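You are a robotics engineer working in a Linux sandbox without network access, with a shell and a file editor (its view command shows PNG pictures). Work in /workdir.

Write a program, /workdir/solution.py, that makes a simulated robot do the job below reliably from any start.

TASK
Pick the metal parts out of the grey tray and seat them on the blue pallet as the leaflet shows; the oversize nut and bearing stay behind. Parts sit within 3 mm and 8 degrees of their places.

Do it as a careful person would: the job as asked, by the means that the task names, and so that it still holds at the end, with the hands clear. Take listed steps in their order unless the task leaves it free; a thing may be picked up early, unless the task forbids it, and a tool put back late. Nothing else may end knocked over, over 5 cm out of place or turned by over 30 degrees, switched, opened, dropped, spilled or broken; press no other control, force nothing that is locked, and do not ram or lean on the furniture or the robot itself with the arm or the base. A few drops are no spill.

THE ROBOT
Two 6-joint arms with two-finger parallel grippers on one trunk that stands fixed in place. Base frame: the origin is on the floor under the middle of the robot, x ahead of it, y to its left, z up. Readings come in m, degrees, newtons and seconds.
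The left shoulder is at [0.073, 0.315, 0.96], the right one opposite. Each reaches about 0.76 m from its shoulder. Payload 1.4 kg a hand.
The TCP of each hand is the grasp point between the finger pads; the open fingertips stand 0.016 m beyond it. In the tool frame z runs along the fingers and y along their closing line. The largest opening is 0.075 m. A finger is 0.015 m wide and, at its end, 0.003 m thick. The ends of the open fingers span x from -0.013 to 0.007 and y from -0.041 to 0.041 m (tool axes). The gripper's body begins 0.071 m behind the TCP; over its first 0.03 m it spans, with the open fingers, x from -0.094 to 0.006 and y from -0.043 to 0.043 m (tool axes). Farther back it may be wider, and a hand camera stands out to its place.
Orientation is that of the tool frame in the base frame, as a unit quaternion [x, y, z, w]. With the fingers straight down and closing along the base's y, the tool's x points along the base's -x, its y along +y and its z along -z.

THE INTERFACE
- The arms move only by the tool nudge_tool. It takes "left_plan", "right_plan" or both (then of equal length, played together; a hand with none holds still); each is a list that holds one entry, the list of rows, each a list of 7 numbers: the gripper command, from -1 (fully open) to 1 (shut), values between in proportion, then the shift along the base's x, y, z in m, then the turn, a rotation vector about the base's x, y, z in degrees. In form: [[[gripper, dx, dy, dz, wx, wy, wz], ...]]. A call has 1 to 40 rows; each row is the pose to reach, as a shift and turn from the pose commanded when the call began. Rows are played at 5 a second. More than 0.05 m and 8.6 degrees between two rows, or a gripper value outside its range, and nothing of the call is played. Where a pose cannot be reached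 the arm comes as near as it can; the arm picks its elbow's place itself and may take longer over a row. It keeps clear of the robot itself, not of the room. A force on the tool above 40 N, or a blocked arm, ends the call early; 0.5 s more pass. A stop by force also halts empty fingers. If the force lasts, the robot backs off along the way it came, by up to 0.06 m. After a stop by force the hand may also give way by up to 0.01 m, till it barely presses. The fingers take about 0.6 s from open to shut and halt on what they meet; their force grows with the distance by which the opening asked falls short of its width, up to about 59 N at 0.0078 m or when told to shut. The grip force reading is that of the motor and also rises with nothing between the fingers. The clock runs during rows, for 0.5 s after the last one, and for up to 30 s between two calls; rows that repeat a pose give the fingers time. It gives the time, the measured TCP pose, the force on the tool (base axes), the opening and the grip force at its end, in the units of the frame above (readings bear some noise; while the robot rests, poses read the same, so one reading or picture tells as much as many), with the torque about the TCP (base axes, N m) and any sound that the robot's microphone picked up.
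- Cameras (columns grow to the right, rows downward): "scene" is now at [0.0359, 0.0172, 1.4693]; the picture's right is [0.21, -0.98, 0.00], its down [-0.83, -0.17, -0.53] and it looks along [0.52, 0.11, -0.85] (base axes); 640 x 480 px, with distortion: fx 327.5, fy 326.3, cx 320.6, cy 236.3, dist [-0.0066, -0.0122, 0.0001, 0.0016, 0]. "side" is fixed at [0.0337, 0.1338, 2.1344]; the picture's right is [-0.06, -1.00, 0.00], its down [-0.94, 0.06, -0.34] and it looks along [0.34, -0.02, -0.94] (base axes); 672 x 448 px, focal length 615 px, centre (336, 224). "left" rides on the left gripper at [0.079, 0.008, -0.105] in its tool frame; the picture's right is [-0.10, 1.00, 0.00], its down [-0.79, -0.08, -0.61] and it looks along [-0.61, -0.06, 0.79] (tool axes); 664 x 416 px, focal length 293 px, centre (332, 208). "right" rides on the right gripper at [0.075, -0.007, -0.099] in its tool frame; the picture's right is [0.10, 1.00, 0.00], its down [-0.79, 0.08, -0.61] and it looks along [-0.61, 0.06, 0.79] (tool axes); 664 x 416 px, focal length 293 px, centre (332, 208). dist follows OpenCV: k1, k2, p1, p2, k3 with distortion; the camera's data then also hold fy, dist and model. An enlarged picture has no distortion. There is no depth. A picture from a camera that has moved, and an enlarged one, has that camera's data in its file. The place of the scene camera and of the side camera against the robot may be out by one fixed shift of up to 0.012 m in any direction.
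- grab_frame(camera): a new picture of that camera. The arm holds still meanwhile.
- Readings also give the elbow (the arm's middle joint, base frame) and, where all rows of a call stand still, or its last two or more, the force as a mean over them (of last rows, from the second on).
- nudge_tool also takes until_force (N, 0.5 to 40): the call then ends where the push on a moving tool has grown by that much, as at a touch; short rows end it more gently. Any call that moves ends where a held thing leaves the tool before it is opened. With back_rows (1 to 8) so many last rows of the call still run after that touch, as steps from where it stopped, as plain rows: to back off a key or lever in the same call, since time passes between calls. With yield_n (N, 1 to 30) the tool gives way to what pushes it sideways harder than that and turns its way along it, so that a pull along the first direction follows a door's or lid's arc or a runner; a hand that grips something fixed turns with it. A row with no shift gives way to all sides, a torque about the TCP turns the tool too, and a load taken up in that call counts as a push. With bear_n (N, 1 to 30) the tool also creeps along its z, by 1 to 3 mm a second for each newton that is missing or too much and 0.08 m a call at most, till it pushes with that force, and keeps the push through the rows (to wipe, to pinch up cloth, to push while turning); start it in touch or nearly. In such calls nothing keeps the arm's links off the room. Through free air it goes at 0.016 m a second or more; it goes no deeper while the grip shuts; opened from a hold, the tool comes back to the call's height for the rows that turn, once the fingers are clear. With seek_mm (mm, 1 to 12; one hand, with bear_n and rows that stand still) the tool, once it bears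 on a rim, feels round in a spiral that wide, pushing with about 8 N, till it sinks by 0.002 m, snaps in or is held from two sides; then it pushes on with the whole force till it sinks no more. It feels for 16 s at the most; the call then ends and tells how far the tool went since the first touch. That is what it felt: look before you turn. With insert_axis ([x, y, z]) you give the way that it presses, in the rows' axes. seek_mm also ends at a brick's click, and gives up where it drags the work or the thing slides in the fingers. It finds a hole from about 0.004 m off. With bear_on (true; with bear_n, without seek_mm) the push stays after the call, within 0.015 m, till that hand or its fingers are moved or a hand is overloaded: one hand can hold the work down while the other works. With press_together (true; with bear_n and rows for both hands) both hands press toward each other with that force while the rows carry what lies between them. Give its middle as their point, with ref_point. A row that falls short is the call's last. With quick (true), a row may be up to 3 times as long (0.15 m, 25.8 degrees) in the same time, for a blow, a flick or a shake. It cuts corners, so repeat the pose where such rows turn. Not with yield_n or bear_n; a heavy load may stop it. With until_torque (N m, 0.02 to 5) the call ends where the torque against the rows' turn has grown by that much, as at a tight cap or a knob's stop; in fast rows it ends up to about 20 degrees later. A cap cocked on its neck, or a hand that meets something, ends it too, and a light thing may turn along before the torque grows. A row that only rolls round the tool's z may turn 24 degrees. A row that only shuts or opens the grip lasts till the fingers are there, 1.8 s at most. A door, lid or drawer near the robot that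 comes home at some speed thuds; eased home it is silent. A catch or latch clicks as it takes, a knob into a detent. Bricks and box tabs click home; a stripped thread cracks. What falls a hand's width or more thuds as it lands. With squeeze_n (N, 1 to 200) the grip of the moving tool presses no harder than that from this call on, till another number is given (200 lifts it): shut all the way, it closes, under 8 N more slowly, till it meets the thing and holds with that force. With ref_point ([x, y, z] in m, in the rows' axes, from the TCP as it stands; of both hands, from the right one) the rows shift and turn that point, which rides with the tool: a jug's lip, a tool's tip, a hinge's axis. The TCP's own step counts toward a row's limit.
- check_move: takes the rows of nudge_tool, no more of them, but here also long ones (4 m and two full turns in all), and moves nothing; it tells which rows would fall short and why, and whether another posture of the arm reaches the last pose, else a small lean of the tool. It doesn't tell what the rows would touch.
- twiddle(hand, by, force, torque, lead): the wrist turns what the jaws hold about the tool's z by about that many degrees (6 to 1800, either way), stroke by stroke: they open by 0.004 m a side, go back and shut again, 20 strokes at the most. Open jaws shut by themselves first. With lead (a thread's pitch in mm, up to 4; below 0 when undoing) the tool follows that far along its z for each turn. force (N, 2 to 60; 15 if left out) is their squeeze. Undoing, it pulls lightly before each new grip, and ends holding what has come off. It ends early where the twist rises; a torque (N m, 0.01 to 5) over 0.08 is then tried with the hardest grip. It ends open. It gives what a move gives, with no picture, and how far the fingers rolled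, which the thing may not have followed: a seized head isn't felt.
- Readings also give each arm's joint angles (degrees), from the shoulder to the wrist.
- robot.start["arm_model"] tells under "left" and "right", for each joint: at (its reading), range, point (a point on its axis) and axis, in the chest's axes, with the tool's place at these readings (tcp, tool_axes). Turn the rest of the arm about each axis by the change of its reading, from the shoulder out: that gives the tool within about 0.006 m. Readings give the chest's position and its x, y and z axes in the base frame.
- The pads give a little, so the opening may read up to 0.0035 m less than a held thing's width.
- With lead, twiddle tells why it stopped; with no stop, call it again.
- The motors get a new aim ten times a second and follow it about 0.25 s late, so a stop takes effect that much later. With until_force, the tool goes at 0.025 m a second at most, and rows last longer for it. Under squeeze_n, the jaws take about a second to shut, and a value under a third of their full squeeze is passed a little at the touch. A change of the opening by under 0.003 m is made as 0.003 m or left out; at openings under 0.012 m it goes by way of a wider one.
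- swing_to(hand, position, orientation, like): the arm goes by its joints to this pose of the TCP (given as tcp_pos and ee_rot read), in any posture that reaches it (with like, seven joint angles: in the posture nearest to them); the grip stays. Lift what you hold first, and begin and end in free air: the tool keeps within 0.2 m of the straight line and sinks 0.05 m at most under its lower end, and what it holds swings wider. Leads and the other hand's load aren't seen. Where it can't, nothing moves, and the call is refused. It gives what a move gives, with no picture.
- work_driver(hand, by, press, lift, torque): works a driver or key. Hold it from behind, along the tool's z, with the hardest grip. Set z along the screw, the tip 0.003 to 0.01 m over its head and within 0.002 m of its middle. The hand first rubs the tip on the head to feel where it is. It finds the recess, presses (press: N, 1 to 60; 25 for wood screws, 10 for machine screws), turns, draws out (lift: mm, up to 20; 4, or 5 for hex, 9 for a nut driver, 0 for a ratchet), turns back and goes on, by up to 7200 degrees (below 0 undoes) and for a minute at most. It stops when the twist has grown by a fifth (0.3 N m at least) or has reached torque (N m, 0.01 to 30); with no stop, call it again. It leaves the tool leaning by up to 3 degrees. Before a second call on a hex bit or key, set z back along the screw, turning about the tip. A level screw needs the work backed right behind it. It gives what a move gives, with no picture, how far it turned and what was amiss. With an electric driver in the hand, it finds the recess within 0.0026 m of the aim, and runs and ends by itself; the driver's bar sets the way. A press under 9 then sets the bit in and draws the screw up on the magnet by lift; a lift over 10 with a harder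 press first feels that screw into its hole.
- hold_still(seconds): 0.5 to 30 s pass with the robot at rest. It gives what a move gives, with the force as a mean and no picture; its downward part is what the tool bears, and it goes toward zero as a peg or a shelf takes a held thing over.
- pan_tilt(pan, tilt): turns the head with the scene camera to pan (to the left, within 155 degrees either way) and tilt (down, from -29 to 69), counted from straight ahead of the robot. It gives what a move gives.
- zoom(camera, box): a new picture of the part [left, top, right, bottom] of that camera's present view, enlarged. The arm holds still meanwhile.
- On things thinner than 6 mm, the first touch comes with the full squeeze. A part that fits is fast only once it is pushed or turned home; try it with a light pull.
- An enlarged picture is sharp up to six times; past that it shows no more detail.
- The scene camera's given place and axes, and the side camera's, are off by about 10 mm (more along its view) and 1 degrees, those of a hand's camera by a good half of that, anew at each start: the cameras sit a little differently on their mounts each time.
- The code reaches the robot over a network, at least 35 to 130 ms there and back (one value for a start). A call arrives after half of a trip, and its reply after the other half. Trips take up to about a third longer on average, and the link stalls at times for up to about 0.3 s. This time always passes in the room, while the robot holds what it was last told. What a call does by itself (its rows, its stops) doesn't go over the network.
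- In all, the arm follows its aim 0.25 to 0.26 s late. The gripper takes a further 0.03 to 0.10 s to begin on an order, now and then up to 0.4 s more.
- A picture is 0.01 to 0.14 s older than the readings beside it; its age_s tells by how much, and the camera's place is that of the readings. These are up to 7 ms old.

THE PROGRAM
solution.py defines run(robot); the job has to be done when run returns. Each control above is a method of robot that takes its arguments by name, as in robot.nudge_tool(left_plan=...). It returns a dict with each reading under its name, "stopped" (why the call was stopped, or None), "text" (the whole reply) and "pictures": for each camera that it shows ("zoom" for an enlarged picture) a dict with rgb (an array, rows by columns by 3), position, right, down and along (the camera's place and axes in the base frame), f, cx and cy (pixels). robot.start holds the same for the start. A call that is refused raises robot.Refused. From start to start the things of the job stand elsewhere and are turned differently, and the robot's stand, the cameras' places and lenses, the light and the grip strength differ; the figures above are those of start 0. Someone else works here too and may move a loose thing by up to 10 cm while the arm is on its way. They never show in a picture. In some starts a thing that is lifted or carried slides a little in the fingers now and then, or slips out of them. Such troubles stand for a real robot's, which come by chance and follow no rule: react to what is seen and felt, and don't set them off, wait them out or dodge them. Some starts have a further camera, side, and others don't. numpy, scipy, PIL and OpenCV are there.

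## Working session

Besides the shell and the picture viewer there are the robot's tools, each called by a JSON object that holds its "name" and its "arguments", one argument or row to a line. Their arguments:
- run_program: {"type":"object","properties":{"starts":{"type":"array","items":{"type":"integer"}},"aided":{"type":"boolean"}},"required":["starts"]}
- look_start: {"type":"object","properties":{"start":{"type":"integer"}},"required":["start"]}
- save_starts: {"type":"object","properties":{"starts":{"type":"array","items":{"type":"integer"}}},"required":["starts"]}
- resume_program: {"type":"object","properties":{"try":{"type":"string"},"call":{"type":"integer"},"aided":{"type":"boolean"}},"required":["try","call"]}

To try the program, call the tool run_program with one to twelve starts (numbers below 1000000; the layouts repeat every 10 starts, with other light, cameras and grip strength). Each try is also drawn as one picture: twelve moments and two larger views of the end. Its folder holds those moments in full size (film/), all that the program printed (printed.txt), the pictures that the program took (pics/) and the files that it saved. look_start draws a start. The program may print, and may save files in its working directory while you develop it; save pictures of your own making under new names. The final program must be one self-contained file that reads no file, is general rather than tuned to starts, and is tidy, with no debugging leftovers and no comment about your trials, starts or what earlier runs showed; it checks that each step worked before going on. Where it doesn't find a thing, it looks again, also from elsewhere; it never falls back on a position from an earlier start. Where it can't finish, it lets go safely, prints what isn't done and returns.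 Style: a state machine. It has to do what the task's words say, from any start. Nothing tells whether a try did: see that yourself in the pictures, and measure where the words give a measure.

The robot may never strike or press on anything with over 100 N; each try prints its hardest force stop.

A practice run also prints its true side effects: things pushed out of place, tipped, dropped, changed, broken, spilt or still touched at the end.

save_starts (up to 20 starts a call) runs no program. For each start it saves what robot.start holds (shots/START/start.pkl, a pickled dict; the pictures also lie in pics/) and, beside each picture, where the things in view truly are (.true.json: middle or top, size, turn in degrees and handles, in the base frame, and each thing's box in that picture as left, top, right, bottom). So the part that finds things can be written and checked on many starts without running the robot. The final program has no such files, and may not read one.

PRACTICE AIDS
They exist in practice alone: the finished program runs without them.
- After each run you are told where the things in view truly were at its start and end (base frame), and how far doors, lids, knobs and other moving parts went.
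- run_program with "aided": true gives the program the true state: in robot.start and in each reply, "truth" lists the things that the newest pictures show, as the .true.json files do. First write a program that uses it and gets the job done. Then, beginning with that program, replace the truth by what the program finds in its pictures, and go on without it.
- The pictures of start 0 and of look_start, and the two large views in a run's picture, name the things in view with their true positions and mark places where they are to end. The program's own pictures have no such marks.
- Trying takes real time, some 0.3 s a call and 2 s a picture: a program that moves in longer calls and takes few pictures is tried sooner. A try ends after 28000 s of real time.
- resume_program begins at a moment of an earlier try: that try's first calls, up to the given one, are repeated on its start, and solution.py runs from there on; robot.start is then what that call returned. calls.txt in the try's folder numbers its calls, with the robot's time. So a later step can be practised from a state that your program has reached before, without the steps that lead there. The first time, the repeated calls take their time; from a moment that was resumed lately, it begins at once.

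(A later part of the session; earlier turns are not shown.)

View /tmp/m.png

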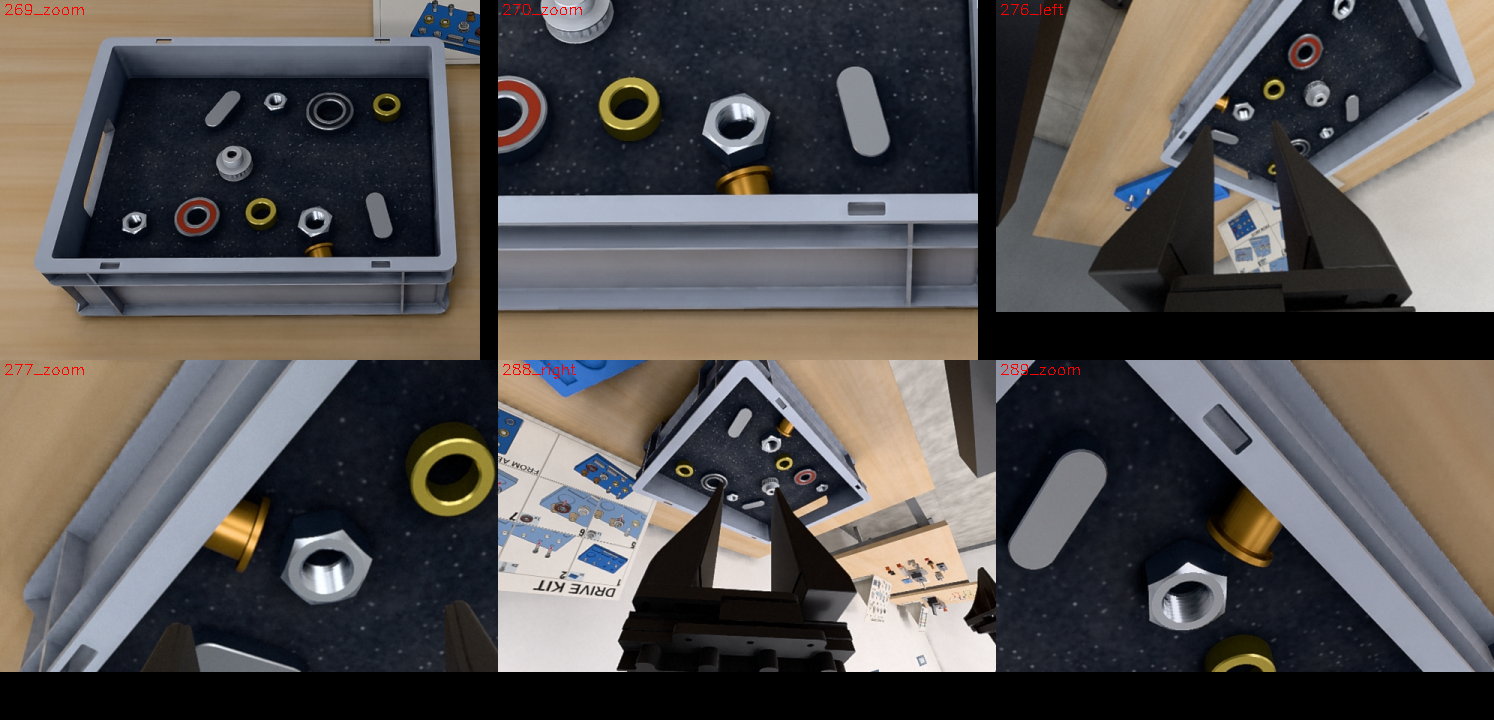

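```bash
cd /workdir/dev; cat vis.py | sed -n 1,301p
```

```text
# ---------------------------------------------------------------- pictures

GAMMA = 2.2
ANY, BRIGHT_IN, DARK_IN, BLUE_IN, BLUE_OUT = range(5)  # an edge's look: what is on its inner or outer side


class View:
    """One picture with its lens, the camera's pose, and a test for what the camera's own hand hides."""

    def __init__(self, picture):
        self.rgb = np.ascontiguousarray(picture["rgb"][:, :, :3], np.uint8)
        self.focal = np.array([picture["f"], picture.get("fy", picture["f"])], float)
        self.centre = np.array([picture["cx"], picture["cy"]], float)
        self.size = np.array(self.rgb.shape[1::-1])
        axes = np.array([picture["right"], picture["down"], picture["along"]], float).T
        self.frame = pose(Rotation.from_matrix(axes).as_matrix(), picture["position"])
        if picture.get("dist") is not None:
            lens = np.array([[self.focal[0], 0, self.centre[0]], [0, self.focal[1], self.centre[1]], [0, 0, 1]])
            self.rgb = cv2.undistort(self.rgb, lens, np.array(picture["dist"], float))
        self.hides = lambda points: np.zeros(len(points), bool)

    @functools.lru_cache(maxsize=6)
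    def smooth(self, sigma):
        """The light that each pixel got, blurred by sigma pixels."""
        return cv2.GaussianBlur((self.rgb / np.float32(255)) ** GAMMA, (0, 0), sigma)

    def inside(self, points):
        return (points - self.frame[:3, 3]) @ self.frame[:3, :3]

    def pixels(self, points):
        points = self.inside(points)
        return points[..., :2] / np.maximum(points[..., 2:], 1e-3) * self.focal + self.centre

    def scale(self, points):
        """Pixels per metre at these points."""
        return self.focal[0] / np.maximum(self.inside(points)[..., 2], 0.02)

    def rays(self, pixels):
        flat = (np.asarray(pixels, float) - self.centre) / self.focal
        return np.concatenate([flat, np.ones_like(flat[..., :1])], -1)

    def on_plane(self, pixels, height):
        """Where the pixels' rays meet the level plane at that height."""
        rays = self.rays(pixels) @ self.frame[:3, :3].T
        return self.frame[:3, 3] + rays * (height - self.frame[2, 3]) / np.minimum(rays[..., 2:], -1e-3)

    def holds(self, pixels, margin=0.0):
        return ((pixels >= margin) & (pixels <= self.size - 1 - margin)).all(-1)

    def sample(self, pixels, sigma=0.7):
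        pixels = np.asarray(pixels, np.float32)
        return cv2.remap(self.smooth(sigma), pixels[..., 0], pixels[..., 1], cv2.INTER_LINEAR,
                         borderMode=cv2.BORDER_REPLICATE)

    def silhouette(self, points, margin=0.0):
        """A mask of what the points' convex hull covers, widened by a margin (m)."""
        mask, depth = np.zeros(self.rgb.shape[:2], np.uint8), self.inside(points)[:, 2:] - 0.02
        front = depth[:, 0] > 0
        if front.any():
            ahead, share = points[front, None], depth[front, None] / (depth[front, None] - depth[~front])
            points = np.vstack([points[front], *(ahead + share * (points[~front] - ahead))])
            outline = cv2.convexHull(np.round(np.clip(self.pixels(points), -3e4, 3e4) * 8).astype(np.int32))
            cv2.fillConvexPoly(mask, outline, 1, cv2.LINE_8, 3)
            if margin:
                width = 2 * min(round(margin * self.scale(points[:front.sum()].mean(0))), 99) + 1
                cv2.polylines(mask, [outline], True, 1, width, cv2.LINE_8, 3)
        return mask.astype(bool)

    def hide(self, mask, beyond=math.inf):
        """From now on, what lies under this mask of the picture, or beyond this distance, counts as hidden too."""
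        earlier = self.hides

        def hides(points):
            columns, rows = np.clip(self.pixels(points), 0, self.size - 1).astype(int).T
            return earlier(points) | mask[rows, columns] | (length(points - self.frame[:3, 3]) > beyond)

        self.hides = hides


class Edges:
    """Sample points on a model's edges, each with the edge's run, its outer side and its look."""

    def __init__(self):
        self.groups = []

    def add(self, points, along, out, look, seen=True, weight=1.0):
        n = len(points)
        self.groups.append([np.broadcast_to(v, shape) for v, shape in (
            (points, (n, 3)), (along, (n, 3)), (out, (n, 3)), (look, n), (seen, n), (weight, n))])

    def done(self):
        self.points, self.along, self.out, self.look, self.seen, self.weight = (
            np.concatenate(column) for column in zip(*self.groups))
        return self


def circle(radius, count):
    turn = (np.arange(count) + 0.5) * 2 * math.pi / count
    out = np.stack([np.cos(turn), np.sin(turn), 0 * turn], 1)
    return radius * out, out


def polygon(vertices, spacing, margin):
    """Points along a counter-clockwise polygon, clear of its corners, and their outward normals."""
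    points, outs = [], []
    vertices = np.c_[vertices, np.zeros(len(vertices))]
    for a, b, count in zip(vertices, np.roll(vertices, -1, 0), spacing):
        run = unit(b - a)
        points.append(np.linspace(a + margin * run, b - margin * run, count))
        outs.append(np.tile(np.cross(run, Z), (count, 1)))
    return np.vstack(points), np.vstack(outs)


def rectangle(long, wide, counts, margin):
    return polygon(np.array([[1, -1], [1, 1], [-1, 1], [-1, -1]]) * [long / 2, wide / 2],
                   [counts[1], counts[0]] * 2, margin)


def hexagon(flats, count, margin):
    turn = np.arange(6) * math.pi / 3
    return polygon(np.c_[np.cos(turn), np.sin(turn)] * flats / math.sqrt(3), [count] * 6, margin)


def stadium(long, wide, count):
    arc, out = circle(wide / 2, 2 * count)
    arc = arc + np.sign(out[:, :1]) * X * (long - wide) / 2
    run = np.linspace(-1, 1, count)[:, None] * X * (long - wide) / 2
    return (np.vstack([arc, run + Y * wide / 2, run - Y * wide / 2]),
            np.vstack([out, np.tile(Y, (count, 1)), np.tile(-Y, (count, 1))]))


def flanks(eye, radius, low, high, count):
    """The two outlines of an upright cylinder, seen from eye."""
    spread = math.acos(min(1.0, radius / max(math.hypot(eye[0], eye[1]), 1e-6)))
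    turn = math.atan2(eye[1], eye[0]) + np.repeat([spread, -spread], count)
    out = np.stack([np.cos(turn), np.sin(turn), 0 * turn], 1)
    return radius * out + np.tile(np.linspace(low, high, count), 2)[:, None] * Z, out


def facing(points, normals, eye):
    return (unit(eye - points) * unit(normals)).sum(-1)


def behind_cylinder(points, eye, base, radius, height):
    """Which points an upright cylinder hides from eye."""
    start, run = points - base, eye - points
    rise = np.where(np.abs(run[:, 2]) < 1e-9, 1e-9, run[:, 2])
    ends = np.clip(np.sort(np.stack([-start[:, 2] / rise, (height - start[:, 2]) / rise]), 0), 0, 1)
    step = np.clip(-(start[:, :2] * run[:, :2]).sum(1) / ((run[:, :2] ** 2).sum(1) + 1e-12), *ends)
    return (ends[1] > ends[0]) & (np.linalg.norm(start[:, :2] + step[:, None] * run[:, :2], axis=1) < radius)


def response(change, look):
    """How strongly a colour change, from the inner to the outer side, has the expected look."""
    light = change.mean(-1)
    blue = change[..., 2] - change[..., 0]
    look = look.reshape(look.shape + (1,) * (light.ndim - 1))
    return np.select([look == ANY, look == BRIGHT_IN, look == DARK_IN, look == BLUE_IN],
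                     [np.sqrt((change ** 2).mean(-1)), -light, light, -0.7 * blue], 0.7 * blue)


def projected(view, frame, edges):
    """The edge points in the room and in the picture, and their outward normals in the picture."""
    points = apply(frame, edges.points)
    pixels = view.pixels(points)
    run = unit(view.pixels(points + 1e-4 * edges.along @ frame[:3, :3].T) - pixels)
    normals = run[:, ::-1] * [1, -1]
    outward = view.pixels(points + 1e-4 * edges.out @ frame[:3, :3].T) - pixels
    return points, pixels, normals * np.where((normals * outward).sum(1) < 0, -1, 1)[:, None]


def edges_in_sight(model, view, frame):
    edges = model.edges(apply(inv(frame), view.frame[:3, 3]))
    points = apply(frame, edges.points)
    edges.seen = edges.seen & (view.inside(points)[:, 2] > 0.03) & ~view.hides(points)
    return edges


def find_edges(view, frame, edges, reach):
    """Searches across each model edge, by reach (m), for the picture's edge."""
    points, pixels, normals = projected(view, frame, edges)
    index = np.flatnonzero(edges.seen & view.holds(pixels, 4))
    if not len(index):
        return index, np.zeros((0, 2)), np.zeros((0, 2)), np.zeros(0)
    pixels, normals = pixels[index], normals[index]
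    extent = np.clip(reach * view.scale(points[index]), 1.8, 40)
    half = int(np.ceil(extent.max())) + 2
    steps = np.arange(-half, half + 1.0)
    line = pixels[:, None] + steps[:, None] * normals[:, None]
    side = (normals[:, ::-1] * [1.2, -1.2])[:, None]
    profile = sum(view.sample(line + k * side) for k in (-1, 0, 1)) / 3
    levels = profile.mean(1, keepdims=True) + 0.004
    balance = (levels.max(-1, keepdims=True) / levels) ** (1 - 1 / GAMMA)
    boost = np.where(edges.look[index, None, None] == ANY, balance, 1)
    power = response((profile[:, 2:] - profile[:, :-2]) * boost, edges.look[index])
    steps = steps[2:-2]
    middle = power[:, 1:-1]
    peak = (middle >= power[:, :-2]) & (middle >= power[:, 2:]) & (middle > 0)
    peak &= (np.abs(steps) <= extent[:, None]) & view.holds(line[:, 2:-2], 1)
    level = cv2.blur(profile.max(-1), (5, 1))[:, 2:-2]
    contrast = np.maximum(middle, 0) / (GAMMA * (level + 0.004) ** (1 - 1 / GAMMA))
    merit = peak * np.sqrt(contrast) * np.exp(-0.7 * (steps / extent[:, None]) ** 2)
    best, rows = merit.argmax(1), np.arange(len(index))
    before, top, after = (power[rows, best + k] for k in range(3))
    offset = steps[best] + np.clip(0.5 * (after - before) / np.maximum(2 * top - before - after, 1e-6), -0.5, 0.5)
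    strength = np.clip((contrast[rows, best] - 0.015) / 0.06, 0, 1) * (merit[rows, best] > 0)
    return index, pixels + offset[:, None] * normals, normals, strength


class Fit:
    """A fitted pose, the share and the count of its edge points that were found, and its covariance."""

    def __init__(self, frame, share=0.0, count=0, covariance=None):
        self.frame, self.share, self.count, self.covariance = frame, share, count, covariance


def fit_edges(model, view, frame, covariance, reaches, prior=None):
    """Moves a model's pose until its edges lie on those of the picture, searching ever less far (reaches, mm).

    covariance: how far the pose may lie from the prior, along and about the model's axes.
    """
    prior = frame if prior is None else prior
    stiffness = np.linalg.inv(covariance)
    result = Fit(frame)
    for reach in np.array(reaches) * MM:
        edges = edges_in_sight(model, view, frame)
        index, pixels, normals, strength = find_edges(view, frame, edges, reach)
        if (strength > 0).sum() < 6:
            return Fit(frame)
        points, weight, targets = edges.points[index], edges.weight[index], view.rays(pixels)[:, :2]
        for _ in range(4):
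            inside = view.inside(apply(frame, points))
            depth = inside[:, 2]
            flat = inside[:, :2] / depth[:, None]
            miss = ((flat - targets) * normals).sum(1) * depth
            pull = np.c_[normals, -(normals * flat).sum(1)] @ view.frame[:3, :3].T @ frame[:3, :3]
            rows = np.c_[pull, np.cross(points, pull)]
            noise = np.hypot(0.5 * depth / view.focal[0], 0.12 * MM)
            width = np.maximum(noise * 1.5, reach * 0.3)
            trust = strength * weight / (1 + (miss / width) ** 2) ** 2 / np.maximum(noise, reach * 0.2) ** 2 / 3
            information = rows.T @ (rows * trust[:, None]) + stiffness
            slope = rows.T @ (trust * miss) + stiffness @ step_between(prior, frame)
            frame = moved(frame, -np.linalg.solve(information, slope))
        good = strength * (np.abs(miss) < 2.5 * noise)
        result = Fit(frame, (good * weight).sum() / weight.sum(), good.sum(), np.linalg.inv(information))
    return result


def rank(model, view, frames, blur):
    """Scores many poses, all like the middle one, by the contrast across the model's edges, blurred by blur (m)."""
    frame = frames[len(frames) // 2]
    edges = edges_in_sight(model, view, frame)
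    index = np.flatnonzero(edges.seen)
    index = index[::max(1, len(index) // 150)]
    if not len(index):
        return np.zeros(len(frames))
    normals = projected(view, frame, edges)[2][index]
    sigma = max(0.7, round(2 * blur * view.scale(frame[:3, 3])) / 2)
    scores = []
    for batch in np.array_split(frames, len(frames) // 400 + 1):
        pixels = np.clip(view.pixels(apply(batch, edges.points[index])), -100, 2000)
        inner, outer = (view.sample(pixels + k * sigma * normals, sigma) ** (1 / GAMMA) for k in (-1, 1))
        contrast = response((outer - inner).transpose(1, 0, 2), edges.look[index]).T
        scores.append((np.tanh(np.maximum(contrast, 0) / 0.15) * view.holds(pixels) * edges.weight[index]).mean(1))
    return np.concatenate(scores)


def distinct(frames, scores, count, apart, radius):
    """The best poses that differ by more than apart, judged at the origin and at radius from it."""
    marks = apply(frames, radius * np.array([0 * X, X, Z]))
    scores, chosen = scores.copy(), []
    while len(chosen) < count and scores.max() > 0:
        best = scores.argmax()
        chosen.append(frames[best])
        scores[length(marks - marks[best]).max(1) < apart] = 0
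    return chosen


def search(model, view, frame, centre, reach, step, turns=(0.0,), count=1):
    """The likeliest poses of a thing shifted over its ground and turned about centre."""
    shifts = pose(shift=grid(span(reach, step), span(reach, step), [0]) + centre)
    frames = [shifts @ pose(rot(turn * Z)) @ pose(shift=-centre) @ frame for turn in turns]
    scores = [rank(model, view, group, step / 2) for group in frames]
    return distinct(np.concatenate(frames), np.concatenate(scores), count, 2.2 * step, 0.02)


def spread(up, slide, sink, turn, tip):
    """The covariance of a pose: across and along the direction up (in its own frame), about it and off it."""
    upward = np.outer(up, up)
    covariance = np.zeros((6, 6))
    covariance[:3, :3] = slide ** 2 * (np.eye(3) - upward) + sink ** 2 * upward
    covariance[3:, 3:] = tip ** 2 * (np.eye(3) - upward) + turn ** 2 * upward
    return covariance


def hinged(pivot, spreads):
    """The covariance of a pose that is unsure by these spreads along and about the axes of pivot, a frame inside it."""
    lever = np.kron(np.eye(2), pivot[:3, :3])
    lever[:3, 3:] = np.cross(np.eye(3), pivot[:3, 3]) @ pivot[:3, :3]
    return lever @ np.diag(np.square(spreads)) @ lever.T
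```

```bash
cd /workdir/dev; cat pallet.py; sed -n 95,234p shapes.py
```

```text
# ---------------------------------------------------------------- the pallet and the tray

class Seat:
    """A place on the pallet: a pin (radius, height) or a pocket (outline, depth), in the pallet's frame."""

    def __init__(self, kind, x, y, pin=None, pocket=None):
        self.kind, self.pin, self.pocket = KINDS[kind], pin, pocket
        self.middle = np.array([x, y, 0]) * MM
        self.frame = pose(shift=self.middle - (pocket[1] if pocket else 0) * Z)
        self.entry = pin[1] if pin else pocket[1]
        self.filled = False


def leaflet_seats():
    """The seats in the order of the leaflet's steps."""
    hole, ring = (circle(6.5 * MM, 20), 18 * MM), (circle(24 * MM, 48), 5 * MM)
    six, slot = (hexagon(25 * MM, 4, 2 * MM), 5 * MM), (rectangle(57 * MM, 21 * MM, (12, 5), 3 * MM), 4 * MM)
    return [Seat("screw", -96, 54, pocket=hole), Seat("screw", -40, 54, pocket=hole),
            Seat("bush", 30, 54, pin=(7.5 * MM, 16 * MM)), Seat("bush", 92, 54, pin=(7.5 * MM, 16 * MM)),
            Seat("collar", -96, 0, pin=(9.5 * MM, 12 * MM)), Seat("collar", -40, 0, pin=(9.5 * MM, 12 * MM)),
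            Seat("pulley", 26, 0, pin=(4.6 * MM, 18 * MM)), Seat("bearing", 92, 2, pocket=ring),
            Seat("nut", -98, -54, pocket=six), Seat("nut", -46, -54, pocket=six),
            Seat("key", 18, -54, pocket=slot), Seat("key", 88, -54, pocket=slot)]


class Pallet:
    """Origin in the middle of the top face, x along the long side, the label toward -y."""

    LENGTH, WIDTH, HEIGHT = 0.26, 0.172, 0.025

    def __init__(self):
        self.seats = leaflet_seats()
        self.frame = self.view = None
        self.box = corners([self.LENGTH / 2, self.WIDTH / 2, self.HEIGHT / 2]) - self.HEIGHT / 2 * Z

    def part_in(self, seat):
        return Part(seat.kind, self.frame @ seat.frame, sunk=-seat.frame[2, 3])

    def seated(self):
        return [self.part_in(seat) for seat in self.seats if seat.filled]

    def features(self):
        """Outlines, in the room, of all that belongs on the blue face: label, pins, holes and seated parts."""
        yield apply(self.frame, corners([55 * MM, 5.5 * MM, 0]) - 78 * MM * Y)
        for seat in self.seats:
            if seat.filled:
                yield apply(self.frame @ seat.frame, seat.kind.shape.hull)
            elif seat.pin or seat.entry > 10 * MM:
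                radius, height = seat.pin or (8 * MM, 0)
                yield apply(self.frame, seat.middle + np.vstack([circle(radius, 12)[0] + z * Z for z in (0, height)]))

    def posts(self):
        """What stands on the pallet, as upright cylinders: foot, radius, height."""
        for seat in self.seats:
            shape = seat.kind.shape
            if seat.filled and isinstance(shape, Key):
                for x in (-18, 0, 18):
                    yield seat.frame[:3, 3] + x * MM * X, shape.width / 2, shape.height
            elif seat.filled:
                yield seat.frame[:3, 3], shape.radius, shape.height
            elif seat.pin:
                yield (seat.middle, *seat.pin)

    def edges(self, eye):
        edges = Edges()
        rim, out = rectangle(self.LENGTH, self.WIDTH, (40, 26), 8 * MM)
        top = facing(rim, out + Z, eye)[:, None] < 0
        edges.add(rim - 0.9 * MM * np.where(top, out, Z), np.cross(Z, out), out, BLUE_IN, facing(rim, out, eye) < 0)
        rim, out = rectangle(110 * MM, 11 * MM, (20, 3), 2 * MM)
        edges.add(rim - 78 * MM * Y, np.cross(Z, out), out, BLUE_OUT)
        for seat in self.seats:
            if not seat.filled:
                (self.pin_edges if seat.pin else self.pocket_edges)(edges, seat, eye)
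        edges.done()
        for foot, radius, height in self.posts():
            own = np.linalg.norm(edges.points[:, :2] - foot[:2], axis=1) < radius + 0.1 * MM
            edges.seen = edges.seen & (own | ~behind_cylinder(edges.points, eye, foot, radius + MM, height + MM))
        return edges

    @staticmethod
    def pin_edges(edges, seat, eye):
        (radius, height), chamfer = seat.pin, 2 * MM
        rim, out = circle(radius, 24)
        rim, along = rim + seat.middle, np.cross(Z, out)
        wall, cone = facing(rim, out, eye), facing(rim + height * Z, out + Z, eye)
        edges.add(rim, along, out, BLUE_OUT, wall > 0.1)
        edges.add(rim + (height - chamfer) * Z, along, out, BLUE_OUT, (wall < 0) & (cone > 0.05))
        edges.add(rim + height * Z - chamfer * out, along, out, BLUE_OUT, cone < -0.05)
        points, side = flanks(eye - seat.middle, radius, 2 * MM, height - 3 * MM, 5)
        edges.add(points + seat.middle, Z, side, BLUE_OUT, np.linalg.norm((eye - seat.middle)[:2]) > 0.05)

    @staticmethod
    def pocket_edges(edges, seat, eye):
        (rim, out), depth = seat.pocket
        rim, along, deep = rim + seat.middle, np.cross(Z, out), depth > 10 * MM
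        wall = facing(rim, -out, eye) > 0.3
        edges.add(rim - 1.4 * MM * Z, along, out, DARK_IN, wall | (deep & (facing(rim, Z - out, eye) > 0.1)), 0.7)
        if not deep:
            edges.add(rim - depth * Z, along, out, BRIGHT_IN, wall, 0.5)


class Tray:
    """Origin in the middle of the rim's top, y along the long side."""

    OUTER, INNER, FOAM = (0.298, 0.398), (0.2701, 0.3681), (0.2633, 0.3621)
    HEIGHT, DEPTH = 0.117, 0.053

    def __init__(self):
        self.frame = self.view = None
        self.box = corners([*np.divide(self.OUTER, 2), self.HEIGHT / 2]) - self.HEIGHT / 2 * Z

    def edges(self, eye):
        edges = Edges()
        rim, out = rectangle(*self.OUTER, (30, 40), 15 * MM)
        edges.add(rim, np.cross(Z, out), out, ANY, facing(rim, out, eye) < 0)
        rim, out = rectangle(*self.INNER, (36, 48), 10 * MM)
        edges.add(rim, np.cross(Z, out), out, DARK_IN)
        rim, out = rectangle(6.9 * MM, 17.8 * MM, (2, 4), 2 * MM)
        for middle in corners([0.1426, 0.127, 0])[::2]:
            edges.add(rim + middle, np.cross(Z, out), out, ANY)
        return edges.done()

    def hides(self, points, eye):
        """Which points of its frame the walls hide from eye: those whose line of sight crosses one below the rim."""
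        crossings = points + (eye - points) * np.clip(points[:, 2:] / np.minimum(points[:, 2:] - eye[2], -1e-6), 0, 1)
        return np.not_equal(*(np.abs([points, crossings])[..., :2] < np.divide(self.INNER, 2) + MM).all(-1))

    def outline(self, sizes, depth=0.0, margin=0.0):
        return apply(self.frame, corners([sizes[0] / 2 + margin, sizes[1] / 2 + margin, 0]) - depth * Z)
            flat, wall = facing(rim + level, up, eye), facing(rim + level, out, eye)
            edges.add(rim + level - c * out, along, out, ANY, flat > 0.08)
            edges.add(rim + level - c * up, along, out, ANY, (wall > 0.08) & (flat < 0.08))
        for end in (-1, 1):
            middle = end * X * (self.length - self.width) / 2
            points, side = flanks(eye - middle, self.width / 2, 2 * MM, self.height - 2 * MM, 6)
            edges.add(points + middle, Z, side, ANY, side[:, 0] * end > 0)
        return self.unhidden(edges.done(), eye)


class Nut(Solid):
    """A hexagon nut, sized in mm; face, mouth and bore are radii, and slope is that of its corners' chamfer."""

    def __init__(self, flats, height, face, slope, mouth, bore):
        self.flats, self.height, self.face, self.mouth, self.bore = np.array([flats, height, face, mouth, bore]) * MM
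        self.slope = slope
        self.radius = self.flats / math.sqrt(3)
        self.normals = circle(1, 6)[1]
        self.hull = np.vstack([hexagon(self.flats, 2, 0)[0] + z * Z for z in (0, self.height)])
        self.pieces = [self.hull]

    def contains(self, points):
        radius = np.hypot(points[..., 0], points[..., 1])
        level = self.height / 2 - np.abs(points[..., 2] - self.height / 2) - 1e-4
        cut = np.maximum(np.maximum((radius - self.face) * self.slope, self.mouth - radius), 0)
        return ((points @ self.normals.T).max(-1) < self.flats / 2 - 1e-4) & (radius > self.bore) & (level > cut)

    def edges(self, eye):
        edges = Edges()
        rim, out = hexagon(self.flats, 9, 0.8 * MM)
        drop = np.maximum(np.linalg.norm(rim, axis=1, keepdims=True) - self.face, 0) * self.slope
        mouth, radial = circle(self.mouth, 32)
        for up, level in ((Z, self.height * Z), (-Z, 0 * Z)):
            edges.add(rim + level - drop * up, np.cross(Z, out), out, ANY)
            edges.add(mouth + level, np.cross(Z, radial), radial, ANY, (eye - level) @ up > 0, 0.6)
        for turn in np.arange(6) * math.pi / 3:
            side = rot(turn * Z) @ X
            points = side * self.radius + np.linspace(2.5 * MM, self.height - 2.5 * MM, 6)[:, None] * Z
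            walls = [facing(points, rot(k * math.pi / 6 * Z) @ side, eye) for k in (-1, 1)]
            edges.add(points, Z, side, ANY, np.maximum(*walls) > 0.1, np.where(walls[0] * walls[1] < 0, 1.0, 0.4))
        return self.unhidden(edges.done(), eye)


def ring(bore, radius, height, inner, outer):
    """The section of a ring with these chamfers."""
    return [(bore + inner, 0), (radius - outer, 0), (radius, outer), (radius, height - outer), (radius - outer, height),
            (bore + inner, height), (bore, height - inner), (bore, inner)]


class Kind:
    """A sort of part.

    count: how many of it the kit has.
    rests: the tips about its x (degrees) at which it lies still, the usual one first.
    sides: how many turns about its axis look alike (0 for a round part).
    hue: its green over its red, None for steel.
    holds: for each way to take it, the closing line's turn from its y (degrees), the width between the pads and the
    fingertips' height over its foot (mm).
    """

    def __init__(self, name, count, shape, rests, sides=0, hue=None, holds=()):
        self.name, self.count, self.shape, self.rests = name, count, shape, np.radians(rests)
        self.sides, self.hue, self.holds = sides, hue, holds
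        self.leans = np.radians([abs(rest - 20) for rest in rests if rest in (0, 180) and holds and name != "screw"])
        self.middle = shape.height / 2 * Z
        self.turns = pose(about(Z, np.linspace(0, 2 * math.pi, sides or 24, endpoint=False)))

    def can_bear(self, other):
        """Whether it is so wide and flat that a part of that kind may stay lying on it."""
        return other.leans.size and self.shape.radius > other.shape.radius + 3 * MM and self.shape.height < 20 * MM

    def resting(self, tip, yaws, places):
        """Its poses when it touches the ground at this tip, its middle over these points of the ground."""
        axes = about(X, tip)
        height = ((self.middle - self.shape.hull) @ axes[2]).max()
        return pose(about(Z, yaws) @ axes, places + height * Z) @ pose(shift=-self.middle)


KINDS = {kind.name: kind for kind in (
    Kind("screw", 2,
         Turned([(0, 0), (5, 0), (6, 1), (6, 45), (9, 45), (9, 56), (8, 57), (5.4, 57), (5.4, 51), (0, 51)],
                plain=(3, 8)),
         rests=[86.2, 180], holds=[(0, 18, 44)]),
    Kind("bush", 2,
         Turned([(8.3, 0), (14.7, 0), (15, 0.3), (15, 2.8), (14.7, 3.1), (11, 3.1), (11, 24.8), (10.8, 25), (8.2, 25),
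                 (8, 24.8), (8, 0.3)]),
         rests=[0, 100.3, 180], hue=0.57, holds=[(0, 22, 9)]),
    Kind("collar", 2, Turned(ring(10, 16, 14, 0.8, 0.75)), rests=[0, 90], hue=0.88, holds=[(0, 32, 4)]),
    Kind("pulley", 1,
         Turned([(5, 0), (19, 0), (19, 1), (17, 1), (17, 14), (19, 14), (19, 15), (11.2, 15), (11.2, 25.5), (10.7, 26),
                 (5.65, 26), (5, 25.35)], plain=(3, 4)),
         rests=[0, 90, 127, 180], holds=[(0, 22, 17)]),
    Kind("bearing", 1, Turned(ring(10, 23.5, 14, 0.85, 1), marks=[(13.95, 14, BLUE_IN), (19.95, 14, BLUE_OUT)]),
         rests=[0, 90], hue=0.36, holds=[(0, 47, 6.5)]),
    Kind("nut", 2, Nut(24, 13, 10.7, 0.5, 7.9, 7), rests=[0, 90], sides=6, holds=[(0, 24, 6)]),
    Kind("key", 2, Key(56, 20, 12, 0.6), rests=[0, 90], sides=2, holds=[(0, 20, 5), (90, 56, 5)]),
    Kind("oversize nut", 1, Nut(32, 18, 14.8, 0.53, 10.9, 9.6), rests=[0], sides=6),
    Kind("oversize bearing", 1, Turned(ring(15, 27.5, 13, 1, 1), marks=[(19, 13, BRIGHT_IN), (24, 13, DARK_IN)]),
         rests=[0]))}


class Part:
    """A part with its pose.

    ground: what it lies loose on. sunk: how deep it stands in a pocket. propped: it leans or lies on something else.
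    """

    def __init__(self, kind, frame, ground=None, sunk=0.0, propped=False):
        self.kind, self.frame, self.ground, self.sunk, self.propped = kind, frame, ground, sunk, propped
        self.handled = self.doubted = False

    @property
    def middle(self):
        return apply(self.frame, self.kind.middle)

    @property
    def up(self):
        return self.frame[2, :3]

    def stands_flat(self):
        foot = apply(self.frame, self.kind.shape.hull)[:, 2].min()
        return abs(self.up[2]) > math.cos(3 * DEG) and abs(foot - self.ground.height) < 2 * MM

    def shift_to(self, frame):
        """How far its outline would move at the most."""
        return length(apply(frame, self.kind.shape.hull) - apply(self.frame, self.kind.shape.hull)).max()

    def edges(self, eye):
        """Its edges; its walls mirror the ground, so their outlines count for little."""
        edges = self.kind.shape.edges(eye)
        if self.sunk:
            edges.seen = edges.seen & (edges.points[:, 2] > self.sunk)
        if self.ground or self.sunk:
            heights = edges.points @ self.up
            faint = (heights < heights.min() + 1.6 * MM) | (np.abs(edges.along @ self.up) > 0.9)
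            edges.weight = edges.weight * np.where(faint, 0.3, 1.0)
        return edges

    def cover(self, view, margin=0.0):
        return np.any([view.silhouette(apply(self.frame, piece), margin) for piece in self.kind.shape.pieces], 0)
```

```bash
cd /workdir/dev; cat t65.py; cat base.py; cat t83.py; grep -n "hide" arm.py job.py find.py plan.py shapes.py | grep -v "^find.py.*hides(points" ; sed -n '/^class Head/,/^class Link/p' arm.py; sed -n '/    def look(self/,/^    def /p' arm.py | head -60
```

```text
# replays a run with the present job.py and prints memory by state
import resource,sys
exec(open('base.py').read()); exec(open('job.py').read())
def peak(): return resource.getrusage(resource.RUSAGE_SELF).ru_maxrss//1024
print('imports',rss())
r=Replay('/workdir/runs/'+sys.argv[1]); job=Job(r); state=job.prepare; print('replay',rss())
while state and r.i<int(sys.argv[2]):
    n=state.__name__; t=time.time(); state=state(); print(r.i,n,rss(),peak(),'%.1fs'%(time.time()-t),end=' | ')
for _f in ('kin','vis','shapes','pallet','arm','find','plan'): exec(open(f'/workdir/dev/{_f}.py').read())
import pickle,json,glob,sys,time
from scipy.optimize import least_squares
np.set_printoptions(precision=2,suppress=True,linewidth=190)
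from mont import mont
from PIL import Image
def loadpic(path):
    j=json.load(open(path[:-4]+'.json')); j['rgb']=np.array(Image.open(path).convert('RGB')); return j
def draw(view,frame,model,scale=1,crop=None,im=None,col=(0,0,255)):
    if im is None: im=cv2.resize(view.rgb[:,:,::-1].copy(),None,fx=scale,fy=scale,interpolation=cv2.INTER_CUBIC)
    E=edges_in_sight(model,view,frame); P=apply(frame,E.points)
    U=(view.pixels(P[E.seen])+.5)*scale-.5
    for u in U:
        if abs(u).max()<5000: cv2.circle(im,tuple(int(x) for x in u*8),6,col,-1,cv2.LINE_AA,3)
    if crop and len(U): im=cv2.getRectSubPix(im,(crop,crop),tuple(map(float,(U.max(0)+U.min(0))/2)))
    return im
DEBUG=False
class Replay:
    """plays back a recorded run call by call"""
    class Refused(Exception): pass
    def __init__(s,folder):
        s.folder=folder; R=pickle.load(open(folder+'/rec.pkl','rb')); s.start,s.log,s.notes=R['start'],R['log'],R['notes']; s.i=0
        files=sorted((f for f in glob.glob(folder+'/pics/*.png') if '/000_' not in f),key=lambda f:int(f.split('/')[-1].split('_')[0]))
        s.files=dict(zip([i for i,l in enumerate(s.log) if l[2]['pictures']],files))
    def reply(s,i):
        a=dict(s.log[i][2]); a['pictures']={c:dict(p,rgb=np.array(Image.open(s.files[i]).convert('RGB'))) for c,p in a['pictures'].items()}
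        return a
    def __getattr__(s,name):
        def f(**k):
            assert s.log[s.i][0]==name,(s.i+1,s.log[s.i][0],name)
            s.i+=1; return s.reply(s.i-1)
        return f
def opening(folder):
    r=Replay(folder); link=Link(r); scene=Scene(link.head)
    for arm in link.arms:
        arm.swing(np.array([-25,-5,88,55,90,0])*DEG); ok=arm.find_fingertips(); arm.swing(PARK)
    link.head.turn(0,55)
    ok=scene.survey([apply(a.tool(),hand_points(a,a.opening)) for a in link.arms])
    return r,link,scene
def restored(s):
    """scene and calibrated arms from run 014"""
    r=Replay(f'/workdir/runs/014_start{s}'); link=Link(r); scene=Scene(link.head); n=r.notes[-1]
    _,scene.pallet.frame,scene.tray.frame,parts,scene.bare,scene.tall,C,cal=n
    link.head.whole=View(r.reply(13)['pictures']['scene']); link.head.whole.frame=C
    scene.table.height=scene.tray.frame[2,3]-.117; scene.foam.height=scene.tray.frame[2,3]-.053; scene.pallet.frame[2,3]=scene.deck.height=scene.table.height+.025
    scene.parts=[Part(KINDS[k],f,scene.foam) for k,f in parts]
    for a,(e,m) in zip(link.arms,cal): a.adopt(e); a.mount=m; a.q=PARK
    return link,scene
# parts hard against the tray's walls, inside and outside: is there a grip, or a drag and then a grip?
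from t59 import *
rng=np.random.default_rng(int(sys.argv[2])); stats=collections.Counter()
def routable(m,relief):
    arm=m.arm; arm.q=PARK; q=arm.solve(raised(m.tool,LIFT),0.0)
    return not np.isnan(q[0]) and route(arm,relief,perch(arm,q,m.tool[2,3]+.06),hand_points(arm,m.grip.opening),14*MM)[1]<=.59
for run in sys.argv[1].split(','):
    sc,link=restore(run,[]); all_=list(sc.parts)
    for n in range(int(sys.argv[3])):
        k=rng.choice([0,0,2,4,6,7,8,10,10]); seat=sc.pallet.seats[k]; kind=seat.kind; table=rng.uniform()<.5
        for i,s in enumerate(sc.pallet.seats): s.filled=i<k
        toward=apply(inv(sc.tray.frame),sc.pallet.frame[:3,3]); side=np.sign(toward[1])*Y if table else np.array([X,-X,Y,-Y])[rng.integers(4)]
        g=sc.table if table else sc.foam; half=np.array([*(Tray.OUTER if table else Tray.FOAM),0])/2
        place=apply(sc.tray.frame,side*half+np.cross(Z,side)*half*rng.uniform(-.7,.7)); place[2]=g.height
        p=Part(kind,kind.resting(kind.rests[0],rng.uniform(0,6.28),place),g); out=sc.tray.frame[:3,:3]@side*(1 if table else -1)
        p.frame=pose(shift=out*(-((apply(p.frame,kind.shape.hull)-place)@out).min()+(rng.uniform(-.006,.01) if table else rng.uniform(0,.01))))@p.frame
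        sc.parts=[p]; t=time.time()
        def grip(): return min(Planner(link.arms,sc,p,seat).taking(r).cost for r in(False,True))<DEAD_END
        if grip(): res='grip'
        else:
            pl=Planner(link.arms,sc,p,None); t=time.time(); pull=pl.best_pull(); m=Move() if pull is None else pl.dragging(pull); t=time.time()-t
            res='nopull' if pull is None else 'nodrag' if m.cost==math.inf else 'noroute' if not routable(m,pl.relief) else 'drag'
            print(run[-2:],kind.name,g.name,p.middle,res,pull,round(m.cost,1),'%.0fs'%t,end=' ')
            if res=='drag': p.frame=pose(shift=pull)@p.frame; res+=str(grip())
            print(res,flush=True)
        stats[kind.name,res]+=1
print(sorted(stats.items()))
arm.py:109:        view.frame, view.hides = self.lens.frame, lambda places: self.hides(apply(inv(tool), places), opening)
arm.py:112:    def hides(self, points, opening):
arm.py:113:        """Which points, given in the tool's frame, the fingers or the gripper's body hide from the camera."""
job.py:344:        """A whole picture of a hand's camera that knows what hides things in it, and what is too far off to tell."""
job.py:346:        view.hide(view.silhouette(apply(arm.tool(), self.load(arm)), 3 * MM), beyond=0.55)
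job.py:386:                view.hide(other.cover(view, 2 * MM))
find.py:109:                edges.seen = edges.seen & ~thing.hides(apply(inv(frame), edges.points), apply(inv(frame), eye))
find.py:156:                pixels = view.pixels(apply(frames, points[~view.hides(apply(frame, points))])).astype(np.float32)
find.py:404:        mask[mask] = ~view.hides(view.on_plane(np.argwhere(mask)[:, ::-1], ground.height))
shapes.py:11:        """These edges, without the points that the part itself hides from eye."""
class Head:
    """The scene camera; trim is the turn that levels it."""

    def __init__(self, link):
        self.link, self.trim = link, np.eye(4)
        self.whole, self.closeups = None, []

    def turn(self, pan, tilt):
        self.link.call("pan_tilt", pan=pan, tilt=tilt)
        self.whole = None

    def level(self, frame):
        """Turns the picture of the room about the camera until that frame stands upright; gives the frame."""
        before = self.whole.frame
        self.whole.frame = turned(before, onto(frame[:3, 2], Z))
        self.trim = self.trim @ inv(before) @ self.whole.frame
        return self.whole.frame @ inv(before) @ frame

    def look(self, points=None, most=6.0):
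        view = enlarged(self.link, "scene", self.whole, points, most)
        view.frame = view.frame @ self.trim
        if points is None:
            self.whole, self.closeups = view, []
        return view

    def closeup(self, centre, radius=0.045):
        """The sharpest picture round a point, taken anew unless one since the last whole picture shows it."""
        points = centre + corners([radius, radius, 0.01])
        for view in self.closeups:
            if view.holds(view.pixels(points)).all():
                return view
        self.closeups.append(self.look(points))
        return self.closeups[-1]


class Link:
    def look(self, points=None, most=6.0):
        """A picture of the hand's camera: all of it, or enlarged round these points."""
        tool, opening = self.tool(), self.opening
        self.lens.frame = tool @ self.mount
        view = enlarged(self.link, self.hand, self.lens, points, most)
        view.frame, view.hides = self.lens.frame, lambda places: self.hides(apply(inv(tool), places), opening)
        return view

    def hides(self, points, opening):
    def look(self, points=None, most=6.0):
        view = enlarged(self.link, "scene", self.whole, points, most)
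        view.frame = view.frame @ self.trim
        if points is None:
            self.whole, self.closeups = view, []
        return view

    def closeup(self, centre, radius=0.045):
```

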